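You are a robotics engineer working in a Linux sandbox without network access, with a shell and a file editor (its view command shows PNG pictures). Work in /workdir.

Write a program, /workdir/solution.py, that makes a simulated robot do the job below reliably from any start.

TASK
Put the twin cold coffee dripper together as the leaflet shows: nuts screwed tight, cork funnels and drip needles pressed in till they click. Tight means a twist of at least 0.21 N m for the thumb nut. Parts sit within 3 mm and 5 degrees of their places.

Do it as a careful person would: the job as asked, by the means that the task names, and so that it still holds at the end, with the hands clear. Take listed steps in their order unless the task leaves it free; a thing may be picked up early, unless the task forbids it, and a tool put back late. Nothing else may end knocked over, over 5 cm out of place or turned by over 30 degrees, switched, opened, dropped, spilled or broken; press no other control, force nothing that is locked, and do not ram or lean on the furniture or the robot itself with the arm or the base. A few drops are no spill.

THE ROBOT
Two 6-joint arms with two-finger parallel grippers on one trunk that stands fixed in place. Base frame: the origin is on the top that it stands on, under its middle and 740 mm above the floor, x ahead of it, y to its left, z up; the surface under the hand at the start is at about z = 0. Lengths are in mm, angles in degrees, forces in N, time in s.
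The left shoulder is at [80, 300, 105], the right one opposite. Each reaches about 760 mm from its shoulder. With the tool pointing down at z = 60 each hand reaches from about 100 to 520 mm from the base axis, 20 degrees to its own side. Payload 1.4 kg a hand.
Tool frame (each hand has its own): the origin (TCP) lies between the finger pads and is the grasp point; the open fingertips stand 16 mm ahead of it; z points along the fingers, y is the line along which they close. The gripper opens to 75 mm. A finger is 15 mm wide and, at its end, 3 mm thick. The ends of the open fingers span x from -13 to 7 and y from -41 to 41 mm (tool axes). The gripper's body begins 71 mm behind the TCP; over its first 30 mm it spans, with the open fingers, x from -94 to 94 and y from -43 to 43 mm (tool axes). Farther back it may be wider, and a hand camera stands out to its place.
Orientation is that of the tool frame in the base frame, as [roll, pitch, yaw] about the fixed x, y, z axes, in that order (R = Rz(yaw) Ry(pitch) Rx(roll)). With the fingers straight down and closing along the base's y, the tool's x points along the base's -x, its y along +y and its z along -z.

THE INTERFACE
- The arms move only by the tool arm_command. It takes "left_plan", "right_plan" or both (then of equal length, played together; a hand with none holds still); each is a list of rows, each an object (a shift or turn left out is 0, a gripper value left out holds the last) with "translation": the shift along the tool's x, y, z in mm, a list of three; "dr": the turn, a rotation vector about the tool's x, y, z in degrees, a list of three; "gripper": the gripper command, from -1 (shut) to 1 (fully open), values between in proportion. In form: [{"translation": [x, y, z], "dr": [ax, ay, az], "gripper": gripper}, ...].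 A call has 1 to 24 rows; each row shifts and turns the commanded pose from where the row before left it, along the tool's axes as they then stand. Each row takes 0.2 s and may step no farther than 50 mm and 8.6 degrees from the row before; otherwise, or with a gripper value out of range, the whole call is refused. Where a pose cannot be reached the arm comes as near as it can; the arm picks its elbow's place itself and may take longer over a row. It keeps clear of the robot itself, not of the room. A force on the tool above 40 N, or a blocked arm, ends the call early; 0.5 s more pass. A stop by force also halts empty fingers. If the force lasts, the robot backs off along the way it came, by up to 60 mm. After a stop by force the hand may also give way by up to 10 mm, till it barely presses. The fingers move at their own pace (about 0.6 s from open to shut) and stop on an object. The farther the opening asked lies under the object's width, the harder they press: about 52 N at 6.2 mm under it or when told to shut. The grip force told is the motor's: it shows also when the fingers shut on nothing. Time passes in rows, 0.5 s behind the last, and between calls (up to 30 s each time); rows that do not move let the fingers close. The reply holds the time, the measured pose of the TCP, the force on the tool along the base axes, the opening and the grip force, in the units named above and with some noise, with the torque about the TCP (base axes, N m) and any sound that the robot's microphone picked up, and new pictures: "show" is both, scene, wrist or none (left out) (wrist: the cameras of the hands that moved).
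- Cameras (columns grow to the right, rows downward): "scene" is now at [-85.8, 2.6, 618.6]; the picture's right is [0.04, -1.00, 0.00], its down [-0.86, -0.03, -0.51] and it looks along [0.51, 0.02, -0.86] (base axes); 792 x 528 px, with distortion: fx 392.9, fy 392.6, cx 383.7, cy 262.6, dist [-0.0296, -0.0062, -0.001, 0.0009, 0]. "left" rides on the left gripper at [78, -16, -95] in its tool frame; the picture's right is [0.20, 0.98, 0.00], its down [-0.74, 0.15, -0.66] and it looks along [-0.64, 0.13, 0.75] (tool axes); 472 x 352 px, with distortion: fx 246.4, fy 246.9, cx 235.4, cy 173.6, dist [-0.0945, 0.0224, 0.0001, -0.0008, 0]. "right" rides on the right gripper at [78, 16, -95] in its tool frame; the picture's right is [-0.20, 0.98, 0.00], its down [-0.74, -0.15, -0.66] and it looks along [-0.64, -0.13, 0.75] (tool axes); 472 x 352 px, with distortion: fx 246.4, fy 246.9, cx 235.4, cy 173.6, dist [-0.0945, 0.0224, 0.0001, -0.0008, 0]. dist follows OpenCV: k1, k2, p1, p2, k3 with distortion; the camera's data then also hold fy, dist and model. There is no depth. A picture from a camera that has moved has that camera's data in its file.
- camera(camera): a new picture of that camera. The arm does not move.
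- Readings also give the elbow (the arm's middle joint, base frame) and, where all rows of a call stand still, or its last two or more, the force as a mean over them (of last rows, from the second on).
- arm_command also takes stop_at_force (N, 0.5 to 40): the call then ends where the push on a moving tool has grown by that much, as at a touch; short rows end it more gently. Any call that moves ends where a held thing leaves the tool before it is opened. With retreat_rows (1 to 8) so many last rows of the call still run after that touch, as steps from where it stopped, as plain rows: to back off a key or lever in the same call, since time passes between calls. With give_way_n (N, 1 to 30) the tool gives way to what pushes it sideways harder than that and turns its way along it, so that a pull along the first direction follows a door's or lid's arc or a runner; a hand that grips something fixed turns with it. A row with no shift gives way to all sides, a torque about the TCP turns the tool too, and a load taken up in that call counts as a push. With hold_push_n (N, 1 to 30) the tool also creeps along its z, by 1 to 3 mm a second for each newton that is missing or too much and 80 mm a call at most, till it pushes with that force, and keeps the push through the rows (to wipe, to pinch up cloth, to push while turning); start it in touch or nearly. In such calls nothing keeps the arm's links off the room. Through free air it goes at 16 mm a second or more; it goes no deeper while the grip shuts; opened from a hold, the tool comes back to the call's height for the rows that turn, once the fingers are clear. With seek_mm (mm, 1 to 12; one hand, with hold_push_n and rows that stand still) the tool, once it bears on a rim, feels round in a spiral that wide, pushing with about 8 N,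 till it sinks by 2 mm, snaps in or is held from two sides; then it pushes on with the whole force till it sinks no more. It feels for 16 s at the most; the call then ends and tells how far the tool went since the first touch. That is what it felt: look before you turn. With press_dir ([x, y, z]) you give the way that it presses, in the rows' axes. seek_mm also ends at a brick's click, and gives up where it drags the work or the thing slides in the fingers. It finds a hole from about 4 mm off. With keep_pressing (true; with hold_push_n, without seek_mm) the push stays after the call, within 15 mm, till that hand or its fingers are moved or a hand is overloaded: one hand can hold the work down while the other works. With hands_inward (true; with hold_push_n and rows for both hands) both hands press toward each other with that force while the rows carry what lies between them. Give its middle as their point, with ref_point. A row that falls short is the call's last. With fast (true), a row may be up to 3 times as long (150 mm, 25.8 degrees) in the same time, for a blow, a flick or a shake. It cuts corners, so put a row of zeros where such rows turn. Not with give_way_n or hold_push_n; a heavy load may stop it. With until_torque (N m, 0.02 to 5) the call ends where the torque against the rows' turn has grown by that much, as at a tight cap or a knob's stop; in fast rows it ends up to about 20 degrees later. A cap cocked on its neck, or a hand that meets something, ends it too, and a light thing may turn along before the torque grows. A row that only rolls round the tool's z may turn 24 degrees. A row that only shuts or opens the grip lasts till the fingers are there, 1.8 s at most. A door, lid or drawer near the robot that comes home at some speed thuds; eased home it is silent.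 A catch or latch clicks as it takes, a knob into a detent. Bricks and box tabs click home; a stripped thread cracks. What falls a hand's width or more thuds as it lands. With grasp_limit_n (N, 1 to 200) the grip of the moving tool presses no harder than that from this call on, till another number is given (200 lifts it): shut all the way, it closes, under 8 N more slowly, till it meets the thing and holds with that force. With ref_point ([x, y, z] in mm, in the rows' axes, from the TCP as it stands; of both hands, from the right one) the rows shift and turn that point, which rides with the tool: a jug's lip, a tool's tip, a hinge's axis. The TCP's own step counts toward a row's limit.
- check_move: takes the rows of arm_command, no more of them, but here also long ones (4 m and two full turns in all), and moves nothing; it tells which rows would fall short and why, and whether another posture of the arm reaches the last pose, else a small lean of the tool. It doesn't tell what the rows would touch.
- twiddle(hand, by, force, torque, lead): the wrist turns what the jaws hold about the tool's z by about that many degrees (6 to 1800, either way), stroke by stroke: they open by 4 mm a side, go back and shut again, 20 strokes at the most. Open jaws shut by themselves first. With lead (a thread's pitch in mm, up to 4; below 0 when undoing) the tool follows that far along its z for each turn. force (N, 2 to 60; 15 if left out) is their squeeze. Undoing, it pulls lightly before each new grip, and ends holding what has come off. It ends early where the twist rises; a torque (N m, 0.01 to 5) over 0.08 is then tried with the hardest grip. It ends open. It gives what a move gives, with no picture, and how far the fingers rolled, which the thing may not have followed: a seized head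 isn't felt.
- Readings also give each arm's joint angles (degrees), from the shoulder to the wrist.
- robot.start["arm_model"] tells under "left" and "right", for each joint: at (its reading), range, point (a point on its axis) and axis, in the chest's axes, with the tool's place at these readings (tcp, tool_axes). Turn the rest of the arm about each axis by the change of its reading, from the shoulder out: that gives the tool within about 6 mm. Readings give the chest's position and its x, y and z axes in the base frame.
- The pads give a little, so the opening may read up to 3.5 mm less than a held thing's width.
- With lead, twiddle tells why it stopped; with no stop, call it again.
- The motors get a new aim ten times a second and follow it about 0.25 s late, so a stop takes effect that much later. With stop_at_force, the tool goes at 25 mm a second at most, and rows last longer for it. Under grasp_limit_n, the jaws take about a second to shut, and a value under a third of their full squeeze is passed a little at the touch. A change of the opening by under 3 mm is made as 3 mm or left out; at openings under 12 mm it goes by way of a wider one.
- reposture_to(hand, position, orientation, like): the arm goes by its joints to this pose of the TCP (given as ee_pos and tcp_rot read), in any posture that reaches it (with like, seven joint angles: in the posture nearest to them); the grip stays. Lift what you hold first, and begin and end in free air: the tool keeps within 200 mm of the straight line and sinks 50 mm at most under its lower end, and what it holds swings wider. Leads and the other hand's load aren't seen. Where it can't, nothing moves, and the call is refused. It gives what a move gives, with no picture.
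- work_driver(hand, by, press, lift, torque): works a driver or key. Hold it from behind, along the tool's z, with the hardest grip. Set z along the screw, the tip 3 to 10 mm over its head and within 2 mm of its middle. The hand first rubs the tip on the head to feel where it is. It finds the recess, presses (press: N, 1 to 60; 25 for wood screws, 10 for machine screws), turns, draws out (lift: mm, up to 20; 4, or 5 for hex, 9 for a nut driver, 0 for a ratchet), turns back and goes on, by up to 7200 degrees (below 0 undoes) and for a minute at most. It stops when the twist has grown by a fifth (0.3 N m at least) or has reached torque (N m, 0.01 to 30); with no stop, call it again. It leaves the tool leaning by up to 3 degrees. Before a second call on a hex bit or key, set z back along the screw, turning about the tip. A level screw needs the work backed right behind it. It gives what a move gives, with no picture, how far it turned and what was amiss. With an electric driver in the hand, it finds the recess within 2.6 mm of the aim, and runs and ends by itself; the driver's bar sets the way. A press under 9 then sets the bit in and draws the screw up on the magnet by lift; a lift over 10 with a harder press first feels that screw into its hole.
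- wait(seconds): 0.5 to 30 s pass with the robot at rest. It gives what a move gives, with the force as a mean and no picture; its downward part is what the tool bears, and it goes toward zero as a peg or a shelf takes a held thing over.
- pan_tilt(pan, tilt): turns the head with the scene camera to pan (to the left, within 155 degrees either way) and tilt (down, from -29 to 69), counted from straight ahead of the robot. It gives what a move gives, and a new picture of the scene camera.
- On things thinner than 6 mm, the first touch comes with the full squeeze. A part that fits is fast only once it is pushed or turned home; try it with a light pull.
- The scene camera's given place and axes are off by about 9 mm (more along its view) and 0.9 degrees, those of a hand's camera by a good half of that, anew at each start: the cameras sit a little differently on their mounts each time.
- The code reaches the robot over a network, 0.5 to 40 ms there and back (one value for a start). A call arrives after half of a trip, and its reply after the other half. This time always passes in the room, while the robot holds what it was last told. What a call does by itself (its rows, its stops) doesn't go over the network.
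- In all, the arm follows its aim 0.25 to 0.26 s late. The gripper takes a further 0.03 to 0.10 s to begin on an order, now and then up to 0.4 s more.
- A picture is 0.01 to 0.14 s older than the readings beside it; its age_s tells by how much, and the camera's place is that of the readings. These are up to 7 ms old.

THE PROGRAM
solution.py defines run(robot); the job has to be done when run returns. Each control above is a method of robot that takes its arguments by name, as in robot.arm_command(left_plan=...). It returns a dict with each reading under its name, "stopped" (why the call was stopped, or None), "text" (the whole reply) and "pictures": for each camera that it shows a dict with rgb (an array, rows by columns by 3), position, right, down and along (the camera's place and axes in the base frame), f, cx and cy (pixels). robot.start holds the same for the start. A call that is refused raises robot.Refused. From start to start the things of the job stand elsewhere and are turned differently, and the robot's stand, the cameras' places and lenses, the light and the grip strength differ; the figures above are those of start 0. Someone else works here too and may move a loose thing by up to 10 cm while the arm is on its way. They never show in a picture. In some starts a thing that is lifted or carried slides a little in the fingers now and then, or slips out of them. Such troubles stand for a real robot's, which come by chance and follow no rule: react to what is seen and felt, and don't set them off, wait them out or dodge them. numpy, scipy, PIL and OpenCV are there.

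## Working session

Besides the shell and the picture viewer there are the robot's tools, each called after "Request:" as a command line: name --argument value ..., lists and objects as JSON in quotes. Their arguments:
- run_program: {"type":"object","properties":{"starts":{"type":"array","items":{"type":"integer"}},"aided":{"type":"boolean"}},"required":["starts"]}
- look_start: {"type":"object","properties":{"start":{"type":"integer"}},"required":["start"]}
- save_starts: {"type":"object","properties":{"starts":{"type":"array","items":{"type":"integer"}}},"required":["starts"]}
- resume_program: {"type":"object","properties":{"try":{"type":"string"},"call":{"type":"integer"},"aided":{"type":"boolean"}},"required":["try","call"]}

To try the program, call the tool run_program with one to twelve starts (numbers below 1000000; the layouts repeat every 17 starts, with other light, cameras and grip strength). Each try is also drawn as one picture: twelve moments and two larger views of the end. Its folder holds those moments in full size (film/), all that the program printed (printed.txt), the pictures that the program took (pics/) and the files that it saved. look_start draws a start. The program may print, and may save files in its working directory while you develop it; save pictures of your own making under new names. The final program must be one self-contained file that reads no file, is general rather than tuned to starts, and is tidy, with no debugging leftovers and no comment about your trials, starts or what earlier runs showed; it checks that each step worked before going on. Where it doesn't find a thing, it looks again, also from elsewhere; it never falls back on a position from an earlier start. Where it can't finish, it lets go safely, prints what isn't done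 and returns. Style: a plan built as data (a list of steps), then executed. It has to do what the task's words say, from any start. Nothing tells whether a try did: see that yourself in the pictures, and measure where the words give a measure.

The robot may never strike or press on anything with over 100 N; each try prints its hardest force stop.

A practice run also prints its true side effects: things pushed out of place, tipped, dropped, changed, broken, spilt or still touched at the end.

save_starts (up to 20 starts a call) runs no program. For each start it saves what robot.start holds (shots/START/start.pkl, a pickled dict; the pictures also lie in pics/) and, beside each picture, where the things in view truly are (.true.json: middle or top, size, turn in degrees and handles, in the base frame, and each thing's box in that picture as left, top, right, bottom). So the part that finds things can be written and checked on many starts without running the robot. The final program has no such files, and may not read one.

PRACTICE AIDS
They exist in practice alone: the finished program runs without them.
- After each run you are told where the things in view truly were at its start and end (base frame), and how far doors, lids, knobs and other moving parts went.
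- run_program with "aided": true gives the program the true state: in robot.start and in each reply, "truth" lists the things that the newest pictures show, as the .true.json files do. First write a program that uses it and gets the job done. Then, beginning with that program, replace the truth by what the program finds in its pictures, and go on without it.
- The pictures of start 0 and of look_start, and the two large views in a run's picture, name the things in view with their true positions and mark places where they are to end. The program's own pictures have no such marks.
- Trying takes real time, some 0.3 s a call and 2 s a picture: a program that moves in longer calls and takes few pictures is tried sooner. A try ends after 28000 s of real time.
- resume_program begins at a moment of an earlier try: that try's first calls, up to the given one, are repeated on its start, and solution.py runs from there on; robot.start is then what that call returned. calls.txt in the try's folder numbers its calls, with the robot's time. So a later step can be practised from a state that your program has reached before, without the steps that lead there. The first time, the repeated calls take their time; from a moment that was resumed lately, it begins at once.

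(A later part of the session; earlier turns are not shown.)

```bash
cd /workdir; cat src/e* src/f*
```

```text
# ---------------------------------------------------------------------------
# Finding things in a picture by their colour and their edges
# ---------------------------------------------------------------------------
def ring(radius, *heights):
    return np.array([(radius * np.cos(a), radius * np.sin(a), z) for z in heights for a in np.arange(0, 2 * np.pi, 0.9)])


def strips(x, y, z):
    return np.array([(a, b, z) for a in (-x, x) for b in np.linspace(-y, y, 4)], float)


@dataclass(frozen=True)
class Look:
    """Points on a thing, and the colour that they show in the terms of View.colours()."""
    probes: np.ndarray
    colour: tuple
    spread: tuple
    brass: bool = False


BRASS_GLINT = (0.45, 0.08, 0.45), (0.25, 0.12, 0.25)
LOOKS = {
    "base": Look(strips(42, 132, 24), (-0.41, -0.01, -0.01), (0.15, 0.03, 0.03)),
    "shelf": Look(strips(24, 122, 10), (-0.38, 0.24, 0.17), (0.25, 0.07, 0.08)),
    "leg rack": Look(strips(28, 25, 18), (-0.20, 0.27, 0.44), (0.30, 0.06, 0.12)),
    "needle rack": Look(strips(9, 38, 24), (-0.17, 0.27, 0.43), (0.30, 0.06, 0.12)),
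    "leg": Look(ring(4, 35, 95), (-1.05, 0.32, 0.30), (0.45, 0.09, 0.10)),
    "needle": Look(ring(2, 78), (-0.90, 1.17, 0.14), (0.50, 0.35, 0.20)),
    "tank": Look(ring(18, 25, 75), (-0.75, -0.33, -0.29), (0.35, 0.12, 0.12)),
    "cork": Look(ring(19, 15), (0.07, 0.235, 0.435), (0.25, 0.05, 0.07)),
    "filter": Look(ring(16, 3), (-0.30, 0.23, 0.82), (0.35, 0.07, 0.25), brass=True),
    "nut": Look(ring(8, 15), (-0.20, 0.22, 0.87), (0.55, 0.08, 0.22), brass=True),
    "lid": Look(ring(19, 15), (-0.88, 0.02, 0.0), (0.35, 0.05, 0.05)),
    "cup": Look(ring(17, 30, 55), (-0.30, 0.008, 0.01), (0.70, 0.025, 0.035)),
    "flask": Look(ring(16, 12, 50), (-0.17, -0.038, 0.03), (0.25, 0.02, 0.025)),
}


def likeness(colours, kind):
    look = LOOKS[kind]
    shades = [(look.colour, look.spread)] + [BRASS_GLINT] * look.brass
    return np.exp(-0.5 * np.min([(((colours - np.float32(mean)) / np.float32(spread)) ** 2).sum(-1) for mean, spread in shades], 0))


def candidates(view, tint, kind, stance, places, tiles):
    """The best place in each tile of the picture for a thing in one stance, as (score, pose)."""
    probes = apply(stance, LOOKS[kind].probes)
    keep = np.flatnonzero(sum(sample(tint, view.project(places + probe)) for probe in probes[::3]) > 0.25 * len(probes[::3]))
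    colour = sample(tint, view.project(places[keep, None] + probes)).mean(1)
    keep, colour = keep[colour > 0.3], colour[colour > 0.3]
    found = []
    for tile in np.unique(tiles[keep]):
        here = tiles[keep] == tile
        spots = places[keep[here]]
        middle = spots.mean(0)
        thing = Thing(kind, shift(*middle) @ stance)
        spacing = max(thing.shape.extent / 14, 4 * norm(middle - view.eye) / view.focal[0])
        points, directions = thing.edges(view.eye, spacing)
        scores = view.alignment(points + (spots - middle)[:, None], view.normals(points, directions)).mean(1) * np.sqrt(colour[here])
        found.append((scores.max(), shift(*spots[scores.argmax()]) @ stance))
    return found


def credit_for(view, tint, thing, others):
    """From 0 to 1, how well a picture bears a thing out; None if too little of it shows."""
    probes = apply(thing.pose, LOOKS[thing.kind].probes)
    shown = view.unhidden(probes, others)
    if shown.mean() < 0.4 or len(view.visible_edges(thing, others)[0]) < 12:
        return None
    colour = sample(tint, view.project(probes[shown])).mean()
    return view.bears_out(thing, others) * max(colour, 0.12) ** 0.25  # in the hand's shadow the colour tells little


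def opaque(things, but=None):
    return [thing for thing in things if thing is not but and not thing.shape.clear]


def refit(view, tint, thing, others, spread=4.0):
    """Move a thing onto its edges, keeping its level, and tell its credit."""
    others, level = opaque(others, thing), thing.foot[2]
    if credit_for(view, tint, thing, others) is None:
        return None
    align([view], [thing], others, shift(*thing.middle), [spread, spread, min(spread * thing.shape.extent / 60, 5), 0, 0, 3 * thing.directed],
          (4, 3, 2, 1.5), search=spread > 4)
    credit, sight = credit_for(view, tint, thing, others), thing.middle - view.eye
    thing.pose = shift(*(level - thing.foot[2]) * np.r_[sight[:2] / min(sight[2], -0.5 * norm(sight)), 1]) @ thing.pose
    return credit


def find(view, colours, kind, stances, wanted, others, most=6):
    """Things of a kind that the picture shows with their middles where wanted() holds, best first, as (credit, thing)."""
    view, tint = view.suited_to(kind), likeness(colours, kind)
    pixels = view.pixel_grid(2)
    pixels = pixels[sample(cv2.dilate(tint, np.ones((15, 15))), pixels) > 0.2]
    found, levels = [], {}
    for stance in stances if len(pixels) else ():
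        middle = apply(stance, LOOKS[kind].probes.mean(0)).round()
        if middle[2] not in levels:
            middles = view.on_level(pixels, middle[2])
            keep = on_table(middles)
            keep[keep] = wanted(middles[keep]) & view.shows(middles[keep])
            levels[middle[2]] = middles[keep], (pixels[keep] // 48) @ [1, 100]
        middles, tiles = levels[middle[2]]
        found += candidates(view, tint, kind, stance, middles - middle, tiles)
    things = []
    for score, pose in sorted(found, key=lambda item: -item[0]):
        if len(things) < most and all(norm(pose[:3, 3] - thing.foot) > 15 for thing in things):
            things.append(Thing(kind, pose))
    return sorted([(refit(view, tint, thing, others) or 0.0, thing) for thing in things], key=lambda item: -item[0])


def pinpoint(views, thing, others):
    """The pose of a thing in terms of the arm that took some pictures of it, whose idea of the table's level may be off."""
    seen = thing.close_up()
    align([view.suited_to(thing.kind) for view in views], [seen], [other for other in others if other is not thing],
          shift(*thing.middle), [3, 3, 1.2, 0, 0, 2 * thing.directed], (4, 3, 2, 1.5), search=thing.shape.clear)
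    DEV("pinpoint", seen.foot - thing.foot)
    return seen.pose


# ---------------------------------------------------------------------------
# Things that have fallen, or have slid between the fingers
# ---------------------------------------------------------------------------
FALLEN_TILTS = {"flask": (90,), "leg": (90,), "nut": (90,), "cup": (74, 90), "filter": (107,), "tank": (90,), "needle": (91.5,)}


def resting(kind, tilt, yaw, level=0.0):
    """The pose of a thing that rests on a level, with its middle over the origin."""
    thing = Thing(kind, turn(Z, yaw) @ turn(X, tilt))
    return shift(*-thing.middle[:2], level - apply(thing.pose, thing.shape.surface)[:, 2].min() * (tilt > 0)) @ thing.pose


def all_stances(kind, level):
    """The ways in which a thing may have come to rest."""
    shape = SHAPES[kind]
    step = 5 if shape.extent > 100 else 10
    return ([resting(kind, 0, yaw, level) for yaw in range(0, 1 if shape.round else 180, step)]
            + [resting(kind, tilt, yaw, level) for tilt in FALLEN_TILTS.get(kind, ()) for yaw in range(0, 360, step)])


def closed_end(view, thing):
    """Above zero where a glass vessel is more tinted at its foot, as it is by its bottom, than at its mouth."""
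    discs = [apply(thing.pose, np.vstack([ring(radius, z) for radius in (5, 10, 15, 19)])) for z in (1, thing.shape.height - 1)]
    if not all(view.shows(disc).mean() > 0.5 for disc in discs):
        return 0.0
    colours, tint = view.colours([])[..., 1:], np.array(LOOKS[thing.kind].colour[1:])
    foot, mouth = (np.median(sample(colours, view.project(disc[view.shows(disc)])) @ tint) / (tint @ tint) for disc in discs)
    return foot - mouth


def fit_freely(views, thing, others):
    """A copy of a thing in the pose that fits some pictures best: tilted as it is thought to be, unless it clearly is not."""
    views, frame, trials = [view.suited_to(thing.kind) for view in views], shift(*thing.middle), []
    for yaw in (0,) if thing.upright else (0, 180):  # a lying thing may be the other way round
        for spread, trust in ([4, 4, 1.5, 0, 0, 4 * thing.directed], 1.08), ([4, 4, 4, 4, 4, 4], 1), ([7, 7, 8, 12, 12, 6], 1):
            trial = thing.close_up(frame @ turn(Z, yaw) @ inv(frame) @ thing.pose)
            align(views, [trial], others, frame, np.minimum(spread, 700 / thing.shape.extent), (4, 3, 2, 1.5), search=True)
            support = sum(view.support(trial, others) for view in views)
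            tint = sum(closed_end(view, trial) for view in views if thing.shape.clear and not thing.upright)
            trials.append((trust * (support + 60) + 40 * tint, trial))
            DEV("free", yaw, trial.middle, tilt_of(trial.pose), support, tint)
    return Thing(thing.kind, max(trials, key=lambda trial: trial[0])[1].pose)


def overall_credit(views, thing, others):
    credits = [credit_for(view.suited_to(thing.kind), likeness(view.colours(others), thing.kind), thing, opaque(others)) for view in views]
    return np.mean([credit for credit in credits if credit is not None] or [0.0])


def find_slide(view, thing, pads, others):
    """A copy of a held thing where it would be had it slid down or swung between the pads, and what speaks for that."""
    view, axis, across = view.suited_to(thing.kind), thing.pose[:3, 2], pads[:3, 1]
    frame = shift(*pads[:3, 3])
    frame[:3, :3] = Rotation.from_matrix(np.c_[np.cross(across, axis), across, axis]).as_matrix()
    reach = min(34, thing.shape.height + 6 - (pads[:3, 3] - thing.foot) @ axis)
    steps = np.array([(aside, 0, -down, 0, swing, 0) for aside in (-2, 0, 2) for down in np.arange(-4, max(reach, 4)) for swing in range(-14, 15, 2)])
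    rates = view.rate(*thing.edges(view.eye, np.clip(thing.shape.extent / 50, 1.2, 3)), frame, steps, 1.0)

    def slight(step):
        return (np.abs(step[..., 2]) < 2.8) & (np.abs(step[..., 4]) < 3.5)

    def fitted(choice):
        start = steps[np.where(choice, rates, -np.inf).argmax()]
        choice &= norm((steps - start) / [5, 1, 3, 1, 5, 1], axis=1) > 1
        trial = Thing(thing.kind, frame @ nudge(start) @ inv(frame) @ thing.pose)
        step = start + align([view], [trial], others, frame, [0.6, 0.5, 0.6, 0.5, 1, 0.5], (2, 1.5))
        return view.support(trial, others), step, trial

    steady, others_left = fitted(slight(steps)), ~slight(steps)
    support, step, slid = max((fitted(others_left) for _ in range(3)), key=lambda fit: fit[0])
    DEV("inhand", steady[1], steady[0], step, support)
    return slid, 0.0 if slight(step) else support - steady[0]


# ---------------------------------------------------------------------------
# What stands where
# ---------------------------------------------------------------------------
# Things that lie ready in a fixed arrangement: the height at which each stands, and what it holds.
FIXTURES = {
    "base": (0, []),
    "shelf": (12, []),
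    "leg rack": (0, [("leg", shift(0, side * 50, 4)) for side in (1, -1)]),
    "needle rack": (0, [("needle", shift(0, side * 28, 8)) for side in (1, -1)]),
}
LOOSE_KINDS = ("tank", "cork", "filter", "lid", "flask", "cup", "nut")  # these stand on the bare table
FLAT_KINDS = (*FIXTURES, "shelf rest")
SURE = {"cup": 0.46, "flask": 0.28, "leg": 0.46, "tank": 0.42}  # credit from which a find counts, where it is less than usual
VIEW_WOBBLE = [0.6, 0.6, 0.6, 0.12, 0.12, 0.12]  # how far one view may be from what its carrier tells


def sure(kind):
    return SURE.get(kind, 0.58)


def vacant(places, things, gap):
    """Which places on the table are at least so far from the things."""
    free = np.ones(len(places), bool)
    for thing in things:
        free &= thing.distance(places * [1, 1, 0] + UP * (thing.foot[2] + 0.6 * thing.shape.height)) > gap
    return free


def fit_together(views, things, carriers, reaches, move_things=True):
    """Fit the errors of the cameras' carriers, and the places of the things, to all the views at once."""
    poses = [thing.pose for thing in things]
    freedoms = [[15, 15] + [2] * (not thing.shape.round) for thing in things] if move_things else []
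    spreads = [carrier.ERROR_SPREAD for carrier in carriers] + [VIEW_WOBBLE] * len(views) + freedoms
    ends = np.cumsum([len(spread) for spread in spreads])
    last = [None] * len(spreads)

    def assign(values):
        parts = np.split(values, ends[:-1])
        changed = [not np.array_equal(part, old) for part, old in zip(parts, last)]
        last[:] = parts
        for carrier, errors in zip(carriers, parts):
            carrier.errors = errors
        for k, view in enumerate(views, len(carriers)):
            if changed[k] or any(changed[:len(carriers)]):
                view.pose = view.carrier.camera(view.reading) @ nudge(parts[k])
        for k, (thing, pose, _) in enumerate(zip(things, poses, freedoms), len(carriers) + len(views)):
            if changed[k]:
                thing.pose = pose @ standing(*parts[k][:2], 0, *parts[k][2:])

    start = np.zeros(ends[-1])
    start[:ends[len(carriers) - 1]] = np.concatenate([carrier.errors for carrier in carriers])
    pairs = [(view, thing) for view in views for thing in things if len(view.visible_edges(thing, things)[0]) > 10]
    if pairs:
        adjust(pairs, things, assign, np.concatenate(spreads), reaches, start)


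def overall_agreement(view, things, others):
    """The share of all the things' edges that a view bears out."""
    shares, counts = np.transpose([view.agreement(thing, others) for thing in things])
    return shares @ counts / max(counts.sum(), 150)


def locate_camera(view, things, target, spread):
    """Correct the pose of a view by the things that it shows, which lie around a target."""
    poses = [thing.pose for thing in things]
    frame = shift(*target - view.eye) @ view.pose
    step = align([view], things, things, frame, spread, (5, 4, 3, 2), search=True)
    for thing, pose in zip(things, poses):
        thing.pose = pose
    view.pose = inv(frame @ nudge(step) @ inv(frame)) @ view.pose


def calibrate(arm, views):
    """Set an arm's errors so that they explain where its camera was found to be."""
    def misfit(errors):
        arm.errors = errors
        offs = [difference(view.pose, arm.camera(view.reading), view.eye + 300 * view.pose[:3, 2]) for view in views]
        return np.r_[(np.array(offs) / [2, 2, 2, 0.5, 0.5, 0.5]).ravel(), errors / arm.ERROR_SPREAD]

    arm.errors = least_squares(misfit, arm.errors, max_nfev=8).x


def bare_table(view, things):
    """Which pixels show nothing but the table, and which tell nothing because something known is in front."""
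    light, red, blue = cv2.split(cv2.GaussianBlur(view.colours(things), (0, 0), 1.5))
    odd = (np.abs(red) > 0.04) | (np.abs(blue) > 0.05) | (blue - red > 0.04) | (light < -0.7) | (light > 0.4)
    odd |= norm(cv2.GaussianBlur(view.grain, (0, 0), 1.0), axis=2) > 0.5
    known = copy(view)
    known.masked = view.masked.copy()
    for thing in things + ROBOT_BODY[1:]:
        known.mask_hull(apply(thing.pose, thing.shape.surface), 7)
    covered = known.masked > 0
    wide = cv2.morphologyEx(np.uint8(~odd | covered), cv2.MORPH_OPEN, cv2.getStructuringElement(cv2.MORPH_ELLIPSE, (15, 15)))
    return (cv2.dilate(wide * ~covered, np.ones((5, 5))) > 0) & ~covered, covered


class Clutter:
    """Whatever else stands on the table: columns on the places that are not bare, as high as they could be."""

    CELL, CORNER, COUNT = 10.0, np.array([0.0, -900.0, 0.0]), (86, 181, 46)
    TALLEST = 190.0  # in the working area; behind it the leaflets rise higher, leaning back
    BACK, SLOPE = 510.0, 2.2

    def __init__(self, views, things, furniture):
        self.furniture = furniture  # things of a known shape that count as clutter
        points = self.CORNER + self.CELL * np.moveaxis(np.indices(self.COUNT), 0, -1)
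        clear, seen = np.zeros((2, *self.COUNT), bool)
        for view in views:
            bare, covered = bare_table(view, things)
            pixels, shown = view.spots(points)
            clear |= shown & (sample(np.float32(bare), pixels) > 0.5)
            seen |= shown & (sample(np.float32(covered), pixels) < 0.5)
        x, height = points[:, :1, :1, 0], points[..., 2]
        taken = ndimage.binary_opening(seen[..., 0] & ~clear[..., 0] & (x[..., 0] > 50), np.ones((3, 3)))
        taken |= ndimage.binary_closing(taken, np.ones((1, 14))) & ~clear[..., 0] & (x[..., 0] > self.BACK)
        possible = taken[..., None] & ~clear & (height <= np.where(x > self.BACK, self.SLOPE * (x - self.BACK), self.TALLEST))
        solid = np.cumsum(possible[..., ::-1], -1)[..., ::-1] > 0
        for thing in furniture:
            solid |= thing.distance(points) < 0
        self.field = self.CELL * (ndimage.distance_transform_edt(~solid) - ndimage.distance_transform_edt(solid))

    def near(self, points, reach):
        return points[..., 0] > 0

    def distance(self, points):
        index = np.moveaxis((points - self.CORNER) / self.CELL, -1, 0)
        return ndimage.map_coordinates(self.field, index, order=1, mode="nearest") - self.CELL / 2


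class World:
    """The things on the table, as far as they have been seen."""

    def __init__(self):
        self.things = []
        self.hints = []  # (credit, thing, eye) for places that deserve a closer look
        self.lost_at = None  # where the last thing went missing
        self.searched = True  # since then
        self.overviews = []  # scene views from before anything was touched
        self.first_seen = []  # the things as they stood when they were found
        self.surveyed = {}  # the poses of the fixtures at the end of the survey, by kind
        self.clutter = None
        self.fitted = {}  # by kind and place

    def of_kind(self, kind):
        return [thing for thing in self.things if thing.kind == kind]

    @property
    def base(self):
        return self.of_kind("base")[0]

    def seat(self, kind, place):
        return self.base.pose @ shift(0, place, SEATS[kind].height)

    def missing(self, kinds=LOOSE_KINDS):
        return [kind for kind in kinds if len(self.of_kind(kind)) < len(SEATS[kind].places)]

    def level_at(self, place):
        """The height of the top of whatever is under a place."""
        heights = np.arange(0, place[2], 3.0)
        column = np.c_[np.tile(place[:2], (len(heights), 1)), heights]
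        return heights[np.min([thing.distance(column) for thing in self.things], 0) < 4].max(initial=0.0)

    def on_base(self, thing):
        return self.base.distance(thing.middle * [1, 1, 0] + 10 * UP) < 10

    def astray(self, thing):
        """Whether a part that is not fitted lies in the way, or does not stand straight."""
        return tilt_of(thing.pose) > 0.5 or self.on_base(thing)

    def near_base(self, places, reach=500):
        return np.abs(apply(inv(self.base.pose), places)[..., 1]) < reach

    def add(self, thing):
        self.things.append(thing)
        self.first_seen.append(thing if thing.kind in FIXTURES else copy(thing))

    def lose(self, thing):
        DEV("lost", thing.kind, thing.foot)
        self.things.remove(thing)
        self.lost_at, self.searched, self.hints = thing.middle, False, []

    def map_clutter(self):
        self.clutter = Clutter(self.overviews, self.first_seen, self.find_stand())

    def find_stand(self):
        """The wire stand of the kit to the left, which is too airy to show as clutter; in a list that is empty if it is not there."""
        frame = Thing("frame", self.base.pose @ shift(y=420), Shape([Block(53, 53, 0, 135)]))
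        align(self.overviews, [frame], self.first_seen, frame.pose, [25, 25, 0, 0, 0, 2], search=True)
        DEV("stand", inv(self.base.pose)[:2] @ frame.pose[:, 3], [view.bears_out(frame, self.first_seen) for view in self.overviews])
        return [Thing("pump stand", frame.pose)] * any(view.bears_out(frame, self.first_seen) > 0.25 for view in self.overviews)

    def find_fixtures(self, view):
        """Add the fixtures that a scene view shows; tells whether all are known now."""
        colours = view.colours(self.things)
        for kind, (z, contents) in FIXTURES.items():
            if self.of_kind(kind):
                continue
            if kind == "base":
                yaws, wanted = np.arange(-45, 46, 3.0), on_table
            else:
                yaws = yaw_of(self.base.pose) + np.arange(-24, 25, 3.0)
                wanted = lambda places: self.near_base(places) & vacant(places, self.things, 15)
            finds = find(view, colours, kind, [standing(0, 0, z, yaw) for yaw in yaws], wanted, self.things, most=3)
            DEV("fixture", kind, [(score, thing.foot) for score, thing in finds])
            if not finds or finds[0][0] < 0.5:
                return False
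            fixture = finds[0][1]
            for thing in [fixture] + [Thing(name, fixture.pose @ place) for name, place in contents]:
                self.add(thing)
            fit_together([view], self.things, [view.carrier], (3, 2, 1.5))
        return True

    def find_missing(self, view):
        """Add the loose things that a view shows and that are not known yet; a faint one has to be seen from two sides."""
        colours = view.colours(self.things) if self.missing() else None
        for kind in self.missing():
            wanted = lambda places: self.near_base(places) & vacant(places, self.things + ROBOT_BODY, 12)
            for credit, thing in find(view, colours, kind, [np.eye(4)], wanted, self.things):
                if credit < 0.6 * sure(kind) or not vacant(thing.foot[None], self.things, 12)[0]:
                    continue
                hinted = any(other.kind == kind and norm(other.foot - thing.foot) < 12 and norm(eye - view.eye) > 80 for _, other, eye in self.hints)
                if (hinted or credit > sure(kind)) and kind in self.missing():
                    DEV("found", kind, thing.foot, credit)
                    self.add(thing)
                else:
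                    self.hints.append((credit / sure(kind), thing, view.eye))

    def find_fallen(self, view, kind):
        """What in a view could be a missing part, wherever and however it has come to rest, with its share of a sure credit; best first."""
        colours = view.colours(self.things)

        def free(middles):
            room = np.min([thing.distance(middles) for thing in self.things + ROBOT_BODY], 0)
            return (room > 3) & view.unhidden(middles, opaque(self.things))

        finds = find(view, colours, kind, all_stances(kind, 0), free, self.things)
        for flat in self.things:
            top = flat.foot[2] + flat.shape.height
            if flat.kind in FLAT_KINDS and flat.distance(np.r_[self.lost_at[:2], top]) < 70:
                over = lambda middles: free(middles) & (flat.distance(middles * [1, 1, 0] + top * UP) < 3)
                finds += find(view, colours, kind, all_stances(kind, top), over, self.things, most=3)
        homes = [self.of_kind(rack)[0].pose @ place for rack in FIXTURES for held, place in FIXTURES[rack][1] if held == kind]
        for pose in homes + [self.seat(kind, place) for place in SEATS[kind].places]:
            if all(norm(pose[:3, 3] - other.foot) > 20 for other in self.of_kind(kind)):
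                thing = Thing(kind, pose)
                finds.append((refit(view.suited_to(kind), likeness(colours, kind), thing, self.things) or 0.0, thing))
        finds.sort(key=lambda item: -item[0])
        DEV("fallen", kind, [(round(credit, 2), thing.middle, round(tilt_of(thing.pose))) for credit, thing in finds[:4]])
        return [(credit / sure(kind), thing) for credit, thing in finds if credit > 0.6 * sure(kind)]

    def review(self, view, things):
        """Bring the places of things up to date with a view, and lose those that are gone; tells whether all were as known."""
        colours, as_known = view.colours(self.things), True
        for thing in things:
            trial = copy(thing)
            others = [other for other in self.things if other is not thing]
            if view.unhidden(apply(thing.pose, LOOKS[thing.kind].probes), others).mean() < 0.7:
                continue
            credit = refit(view.suited_to(thing.kind), likeness(colours, thing.kind), trial, others, spread=5)
            DEV("review", thing.kind, thing.foot, trial.foot - thing.foot, credit)
            if credit is not None and credit > 0.6 * sure(thing.kind):
                as_known &= norm(trial.foot - thing.foot) < 8
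                thing.pose = trial.pose
            elif credit is not None and credit < 0.4 * sure(thing.kind):
                as_known = False
                self.lose(thing)
        return as_known

    def next_look(self, kinds, views, tried):
        """Where to look for missing things: at the best hint, or where the views show least of the table."""
        for _, thing, _ in sorted(self.hints, key=lambda hint: -hint[0]):
            if thing.kind in kinds and vacant(thing.foot[None], self.things, 12)[0] and all(norm(place - thing.foot) > 40 for place in tried):
                return thing.foot
        places = np.array([(x, y, 10) for x in range(-30, 740, 20) for y in range(-780, 781, 20)], float)
        places = places[self.near_base(places, 420) & vacant(places, self.things + ROBOT_BODY, 20)]
        looks = sum(view.unhidden(places, self.things) * min(1, 450 / norm(view.eye - places, axis=1).min()) for view in views)
        looks = looks + sum(norm(places - place, axis=1) < 70 for place in tried)
        need = np.exp(-3.0 * looks) * np.where(self.clutter.distance(places) > -25, 1, 0.02)
        if self.lost_at is not None:
            need *= 1 + 40 * np.exp(-(norm((places - self.lost_at)[:, :2], axis=1) / 120) ** 4)
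        return places[(np.exp(-norm(places[:, None] - places, axis=2) / 60) @ need).argmax()]
```

```bash
cd /workdir; cat src/b*; cat dev/harness.py; cat dev/flip_eval.py; cat dev/st.py
```

```text
# ---------------------------------------------------------------------------
# The shapes of the kit, each in its own frame with z = 0 at its foot
# ---------------------------------------------------------------------------
@dataclass(frozen=True)
class Round:
    """An upright cylinder or tube; a ring where bottom and top are equal."""
    radius: float
    bottom: float
    top: float
    bore: float = 0.0
    y: float = 0.0

    def lines(self, eye, spacing):
        thin = self.bore and self.radius - self.bore < spacing  # the rim shows as one edge
        lines = []
        for radius, z in {(self.radius, self.bottom), (0 if thin else self.radius, self.top), (self.bore, self.top)}:
            if radius:
                a = np.linspace(0, 2 * np.pi, max(10, int(2 * np.pi * radius / spacing)), endpoint=False)
                lines.append(np.c_[radius * np.cos(a), self.y + radius * np.sin(a), 0 * a + z, -np.sin(a), np.cos(a), 0 * a])
        towards = np.arctan2(eye[1] - self.y, eye[0])
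        half = np.arccos(min(1.0, self.radius / max(1e-6, np.hypot(eye[0], eye[1] - self.y))))
        for a in (towards - half, towards + half):
            x, y = self.radius * np.cos(a), self.y + self.radius * np.sin(a)
            lines.append(segment((x, y, self.bottom), (x, y, self.top), spacing))
        return lines

    def crossing(self, start, way, inset):
        """Where along start + t * way a ray is within the outline seen from above."""
        flat = start[:, :2] - [0, self.y]
        a, b = (way[:, :2] ** 2).sum(1), (flat * way[:, :2]).sum(1)
        root = np.sqrt(np.maximum(b * b - a * ((flat ** 2).sum(1) - (self.radius - inset) ** 2), 0))
        return (-b - root) / a, (-b + root) / a

    def side_distance(self, points):
        radial = np.hypot(points[..., 0], points[..., 1] - self.y)
        return np.maximum(radial - self.radius, self.bore - radial) if self.bore else radial - self.radius


@dataclass(frozen=True)
class Block:
    """A box given by its half lengths; a rectangle where bottom and top are equal."""
    half_x: float
    half_y: float
    bottom: float
    top: float
    y: float = 0.0

    def lines(self, eye, spacing):
        corners = [(i * self.half_x, self.y + j * self.half_y) for i, j in ((1, 1), (-1, 1), (-1, -1), (1, -1))]
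        lines = []
        for a, b in zip(corners, corners[1:] + corners[:1]):
            lines += [segment((*a, z), (*b, z), spacing) for z in {self.bottom, self.top}]
            lines.append(segment((*a, self.bottom), (*a, self.top), spacing))
        return lines

    def crossing(self, start, way, inset):
        flat, half = start[:, :2] - [0, self.y], np.array([self.half_x, self.half_y]) - inset
        a, b = (-half - flat) / way[:, :2], (half - flat) / way[:, :2]
        return np.minimum(a, b).max(1), np.maximum(a, b).min(1)

    def side_distance(self, points):
        return corner_distance(np.abs(points[..., 0]) - self.half_x, np.abs(points[..., 1] - self.y) - self.half_y)


def segment(start, end, spacing):
    """Points along a straight edge, each followed by the edge's direction."""
    start, way = np.asarray(start, float), np.subtract(end, start)
    count = int(norm(way) / spacing)
    points = start + way * ((np.arange(count) + 0.5) / max(count, 1))[:, None]
    return np.c_[points, np.tile(way / max(norm(way), 1e-9), (count, 1))]


def corner_distance(a, b):
    return np.hypot(np.maximum(a, 0), np.maximum(b, 0)) + np.minimum(np.maximum(a, b), 0)


def both(shape):
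    return [shape, replace(shape, y=-shape.y)]


class Shape:
    """Solids, and marks that only show as edges, also through a clear wall; surface points outline it for keeping clear."""

    def __init__(self, solids, marks=(), clear=False):
        self.solids, self.marks, self.clear = solids, marks, clear
        self.height = max(solid.top for solid in solids)
        eyes = [np.array([x, y, 0.0]) for x, y in ((1e4, 0), (0, 1e4))]
        points = np.vstack([line[:, :3] for solid in solids for eye in eyes for line in solid.lines(eye, 12)])
        self.surface = points[np.unique(np.round(points / 8), axis=0, return_index=True)[1]]
        self.round = all(isinstance(solid, Round) for solid in solids)
        self.extent = norm(points, axis=1).max() + 12


STATION, POST = 50.0, 115.0  # distances of a flask and of a leg from the middle of the base
SHAPES = {
    "base": Shape([Block(55, 145, 0, 24)], both(Round(28.5, 24, 24, y=STATION)) + both(Block(28.5, 8.5, 24, 24, y=POST))),
    "leg rack": Shape([Block(37, 75, 0, 18)]),
    "needle rack": Shape([Block(15, 45, 0, 24)]),
    "shelf rest": Shape([Block(34, 112, 0, 12)]),
    "pump stand": Shape([Block(56, 56, 0, 138), Block(37, 37, 138, 184)]),
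    "flask": Shape([Round(27, 0, 72)], clear=True),
    "cork": Shape([Round(28, 7.6, 16), Round(23, 0, 7.6)]),
    "leg": Shape([Block(27.6, 7.8, 0, 117.5), Round(2.8, 118, 144)]),
    "shelf": Shape([Block(29, 132, 0, 10)], both(Round(20, 10, 10, y=STATION)) + both(Round(4, 10, 10, y=POST))),
    "nut": Shape([Round(13.3, 4, 16), Round(9, 0, 4)], [Round(3.1, 16, 16), Round(3.1, 0, 0)]),
    "cup": Shape([Round(27, 18, 68, 23.6), Round(16.2, 0, 18)]),
    "filter": Shape([Round(23, 1, 2.6), Round(2.3, 3, 46), Round(6, 46.5, 60)]),
    "tank": Shape([Round(27.7, 7, 95), Round(22.5, 0, 7)], clear=True),
    "needle": Shape([Round(6, 68, 88), Round(3, 0, 68), Round(8, 16, 19)]),
    "lid": Shape([Round(28, 7.5, 16, 8), Round(23.6, 0, 7.5, 8)]),
}
CLOSE_UP_SHAPES = {"flask": Shape([Round(26.7, 3.2, 73.2, 23.7)], [Round(23.5, 10.1, 10.1)], clear=True)}


@dataclass(eq=False)
class Thing:
    kind: str
    pose: np.ndarray
    shape: Shape = None

    def __post_init__(self):
        self.shape = self.shape or SHAPES[self.kind]

    @property
    def foot(self):
        return self.pose[:3, 3]

    @property
    def middle(self):
        return apply(self.pose, UP * self.shape.height / 2)

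    @property
    def upright(self):
        return tilt_of(self.pose) < 30

    @property
    def directed(self):
        """Whether it shows how the thing is turned on the table."""
        return not (self.shape.round and self.upright)

    def close_up(self, pose=None):
        """A copy, in another pose if one is given, with the edges that show from nearby."""
        return Thing(self.kind, self.pose if pose is None else pose, CLOSE_UP_SHAPES.get(self.kind))

    def edges(self, eye, spacing):
        """Points on the edges that show from the eye, and the directions of the edges there."""
        local_eye = apply(inv(self.pose), eye)
        marks = [line for mark in self.shape.marks for line in mark.lines(local_eye, spacing)]
        lines = np.vstack(marks + [line for solid in self.shape.solids for line in solid.lines(local_eye, spacing)])
        points, directions = apply(self.pose, lines[:, :3]), lines[:, 3:] @ self.pose[:3, :3].T
        shown = ~self.hides(points, eye)
        shown[:sum(map(len, marks))] |= self.shape.clear
        return points[shown], directions[shown]

    def near_sight(self, points, eye):
        """A quick test of whether the thing could stand between the eye and any of the points."""
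        way = points - eye
        share = np.clip(way @ (self.foot - eye) / (way * way).sum(1), 0, 1)
        return norm(eye + way * share[:, None] - self.foot, axis=1).min() < self.shape.extent

    def hides(self, points, eye, inset=0.3):
        start = apply(inv(self.pose), points)
        way = apply(inv(self.pose), eye) - start
        way[np.abs(way) < 1e-9] = 1e-9
        hidden = np.zeros(len(points), bool)
        for solid in self.shape.solids:
            a, b = (solid.bottom + inset - start[:, 2]) / way[:, 2], (solid.top - inset - start[:, 2]) / way[:, 2]
            enter, leave = solid.crossing(start, way, inset)
            hidden |= np.maximum(np.maximum(np.minimum(a, b), enter), 0) < np.minimum(np.minimum(np.maximum(a, b), leave), 1)
        return hidden

    def near(self, points, reach):
        return np.abs(points - self.foot).max(-1) < self.shape.extent + reach

    def distance(self, points):
        local = apply(inv(self.pose), points)
        height = local[..., 2]
        return np.min([corner_distance(s.side_distance(local), np.maximum(s.bottom - height, height - s.top)) for s in self.shape.solids], 0)
import pickle,time,sys,os,traceback
np.set_printoptions(precision=2,suppress=True,linewidth=250)
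NAMES={'coffee flask':'flask','cork funnel':'cork','dripper leg':'leg','dripper shelf':'shelf','thumb nut':'nut','grounds cup':'cup','mesh filter':'filter','water tank':'tank','drip needle':'needle','tank lid':'lid'}
class Log:
    def __init__(s,r,n=0): s.r=r; s.start=r.start; s.Refused=r.Refused; s.f=open('log.txt','w'); s.n=n; s.k=0; s.t0=time.time(); s.truth=[]; s.clock=0; s.y0=0
    def __getattr__(s,n):
        def f(**k):
            t=time.time()
            try: o=getattr(s.r,n)(**k)
            except s.r.Refused as e: s.say('  REFUSED',n,e);raise
            s.n+=1;s.clock=o.get('clock',s.clock)
            if o.get('pictures'): s.truth=o.get('truth',[])
            h='left' if 'left_plan' in k or k.get('hand')=='left' or k.get('camera')=='left' else 'right'
            extra={a:b for a,b in o.items() if not a.startswith(('left_','right_','chest','head','text','truth','pictures','clock','left joints','right joints')) and b is not None}
            s.say(f"  #{s.n} {n} {h} t={o.get('clock')} real={time.time()-t:.1f} rows={len(k.get(h+'_plan',[]))} F={o.get(h+'_contact_force')} w={o.get(h+'_grip_width')} {extra or ''}")
            return o
        return f
    def say(s,*a): print(*[round(x,2) if isinstance(x,float) else x for x in a],file=s.f,flush=True)
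def draw(view,things,others=None,S=2,col=(0,255,0),img=None):
    if img is None: img=cv2.resize(view.rgb,None,fx=S,fy=S,interpolation=cv2.INTER_CUBIC)
    for t in things:
        P,_=view.visible_edges(t,things if others is None else others,5)
        for u in view.project(P): cv2.circle(img,tuple(np.round(((u+.5)*S-.5)*8).astype(int)),7,col,-1,cv2.LINE_AA,3)
    return img
class Pk(pickle.Pickler):
    def persistent_id(s,o):
        if o is LOG: return ('log',)
        if isinstance(o,type) and globals().get(o.__name__) is o and o.__module__==Thing.__module__: return ('cls',o.__name__)
        if isinstance(o,Shape):
            for k,v in SHAPES.items():
                if v is o: return ('shape',k)
        if isinstance(o,View): return ('none',)
class Upk(pickle.Unpickler):
    def persistent_load(s,p): return LOG if p[0]=='log' else globals()[p[1]] if p[0]=='cls' else SHAPES[p[1]] if p[0]=='shape' else None
def DEV(tag,*a):
    if tag=='view':
        name,view,things,others=a;LOG.k+=1;f=f'v{LOG.k:03d}_{name}.jpg';cv2.imwrite(f,np.ascontiguousarray(draw(view,things,others)[...,::-1]),[1,88]);LOG.say('   pic',f)
    elif tag=='truth':
        arm,th=a;c=[t for t in LOG.truth if NAMES.get(t['name'])==th.kind];mid=apply(th.pose,[0,0,th.shape.height/2])
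        if c:
            t=min(c,key=lambda t:norm(np.array(t['centre'])-mid));LOG.say('   truth',th.kind,t['centre'],t['foot_top_z'],'tilt',t['tilt'],'yaw',t['yaw'],'| believed-true',mid[:2]-t['centre'][:2],round(th.foot[2]-t['foot_top_z'][0],1),'tilt',round(tilt_of(th.pose),1))
    elif tag=='world':
        LOG.y0=a[0].world.base.foot[1]
        for t in a[0].world.things: LOG.say('   thing',t.kind,t.foot,round(yaw_of(t.pose),1))
        for x in a[0].arms: LOG.say('   errors',x.name,x.errors)
    elif tag=='step':
        job,step=a;f=f'state_{LOG.n}.pkl';c=job.world.clutter;c.field=c.field.astype(np.float16);Pk(open(f,'wb')).dump((job,step));c.field=c.field.astype(float)
        LOG.say('STEP',str(step),f,'sim',LOG.clock,'real',round(time.time()-LOG.t0))
    else: LOG.say(tag,*a)
_run=run
def run(robot):
    global LOG
    conf=eval(open('/workdir/dev/conf.txt').read());LOG=Log(robot)
    try:
        if isinstance(conf.get('resume'),list):
            clock=lambda f:float([l for l in open('/workdir/runs/'+f.split('/')[0]+'/log.txt') if l.startswith('STEP') and f.split('/')[1] in l][0].split()[-3])
            conf['resume']=min(conf['resume'],key=lambda f:abs(clock(f)-robot.start['clock']))
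        if conf.get('resume'):
            LOG.n=int(conf['resume'].split('_')[-1][:-4]);job,step=Upk(open('/workdir/runs/'+conf['resume'],'rb')).load();job.world.clutter.field=job.world.clutter.field.astype(float);job.world.clutter.__dict__.setdefault('furniture',[]);job.__dict__.setdefault('slides',[]);job.world.__dict__.setdefault('surveyed',{t.kind:t.pose for t in job.world.first_seen});job.world.hints=[]
            for a in job.arms: a.__dict__.setdefault('hold',a.load and HOLDS[a.load.kind])
            plan=build_plan();plan=plan[plan.index(step):][:conf.get('steps',99)]
            if conf.get('exp'): exec(open('/workdir/dev/'+conf['exp']).read(),dict(globals(),job=job,step=step))
            else:
                for st in plan: job.attempt(st)
                job.withdraw()
        else:
            if conf.get('steps'):
                full=build_plan();globals()['build_plan']=lambda:full[:conf['steps']]
            LOG.say('cwd',os.getcwd());dice=np.random.default_rng(int(abs(robot.start['left_ee_pos'][0])*10+abs(robot.start['right_ee_pos'][2])*1e4))
            if dice.random()<conf.get('inspect',0):
                old=Job.seems_seated;Job.seems_seated=lambda *a:old(*a) and False
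            if conf.get('drop'):
                todo=[k for k in conf['drop'] if dice.random()<conf.get('share',1)];send=Arm.send
                def dropping(self,aims,openings,show='none',**o):
                    if self.load and not openings and len(aims)>7 and self.load.kind in todo and dice.random()<0.4:
                        todo.remove(self.load.kind);k=int(dice.integers(4,len(aims)))
                        send(self,aims[:k],{k-3:min(self.opening+7,75)});send(self,[self.aim]*3,{0:0});LOG.say('NOTE dropped',self.load.kind,self.load.foot,self.reply.get('heard'))
                        raise Trouble('dropped for practice')
                    return send(self,aims,openings,show,**o)
                Arm.send=dropping
            _run(LOG)
    except Exception: LOG.say('CRASH',traceback.format_exc());print('CRASH',traceback.format_exc()[-300:])
    if not conf.get('resume'): LOG.pan_tilt(pan=float(np.degrees(np.arctan2(LOG.y0,450))),tilt=48.)
    LOG.say('FINAL',[(NAMES.get(t['name'],t['name']),t['centre'],t['tilt']) for t in LOG.truth])
    LOG.say('END sim',LOG.clock,'real',round(time.time()-LOG.t0),'cpu',round(time.process_time()),'rss',__import__('resource').getrusage(0).ru_maxrss//1024)
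exec(open('/workdir/dev/st.py').read())
import collections
D=pickle.load(open('/workdir/dev/flip.pkl','rb'));R=collections.defaultdict(list)
for run,state,kind,pics,foot,tilt in D:
    if kind not in sys.argv[1:]: continue
    job,_=load(run+'/'+state)
    try: views=[view_of(run,j,job,HOLDS[kind].opening) for j in pics]
    except Exception as e: continue
    others=[t for t in job.world.things if norm(t.foot[:2]-foot[:2])>15 and not(t.kind==kind and t not in job.world.fitted.values())]
    r=[]
    for pose in (shift(*foot),shift(*foot)@shift(z=SHAPES[kind].height)@turn(X,180)):
        t=Thing(kind,pose).close_up();vs=[v.suited_to(kind) for v in views]
        align(vs,[t],others,shift(*t.middle),[3,3,1.2,0,0,0],(4,3,2,1.5),search=True)
        r.append((sum(v.support(t,others) for v in vs),np.mean([v.bears_out(t,others) for v in vs]),sum(closed_end(v,t) for v in vs) if t.shape.clear else 0))
    R[kind].append((round(r[1][0]-r[0][0]),round(r[0][0]),round(r[0][1],2),round(r[1][1],2),round(r[0][2],2),run,pics[1],tilt))
for k,v in R.items():
    v.sort();print(k,len(v),'median',v[len(v)//2][:5])
    for x in v[-8:]: print('   ',*x)
exec(open('/workdir/dev/inhand_data.py').read().split("if __name__")[0])
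def load(f):
    job,step=Upk(open('/workdir/runs/'+f,'rb')).load();job.world.clutter.field=job.world.clutter.field.astype(float);job.world.__dict__.setdefault('searched',True);job.world.clutter.__dict__.setdefault('furniture',[]);job.__dict__.setdefault('slides',[]);job.world.__dict__.setdefault('surveyed',{t.kind:t.pose for t in job.world.first_seen})
    for a in job.arms: a.__dict__.setdefault('hold',a.load and HOLDS[a.load.kind])
    return job,step
def states(run): return sorted([f.split('runs/')[1] for f in glob.glob(f'/workdir/runs/{run}/state_*.pkl')],key=lambda f:int(f.split('_')[-1][:-4]))
RUNS=[f'039_start{k}' for k in (1,3,4,6,7)]+[f'043_start{k}' for k in (0,2,5,8,9,10,11,12,13,14,15,16)]
def view_of(run,jpg,job,opening=46.):
    png=original('/workdir/runs/'+run,jpg);p=picture(png);arm=next(a for a in job.arms if a.name in png)
    told=shift(*p['position']);told[:3,:3]=Rotation.from_matrix(np.c_[p['right'],p['down'],p['along']]).as_matrix()
    nominal=np.diag([1.0,arm.side,1.0,1.0])@CAMERA_MOUNT@np.diag([arm.side,1.0,1.0,1.0])
    arm.joints=inverse_kinematics(told@inv(nominal),arm.side,np.inf);arm.opening=opening
    return arm.view({'pictures':{arm.name:p}})
```

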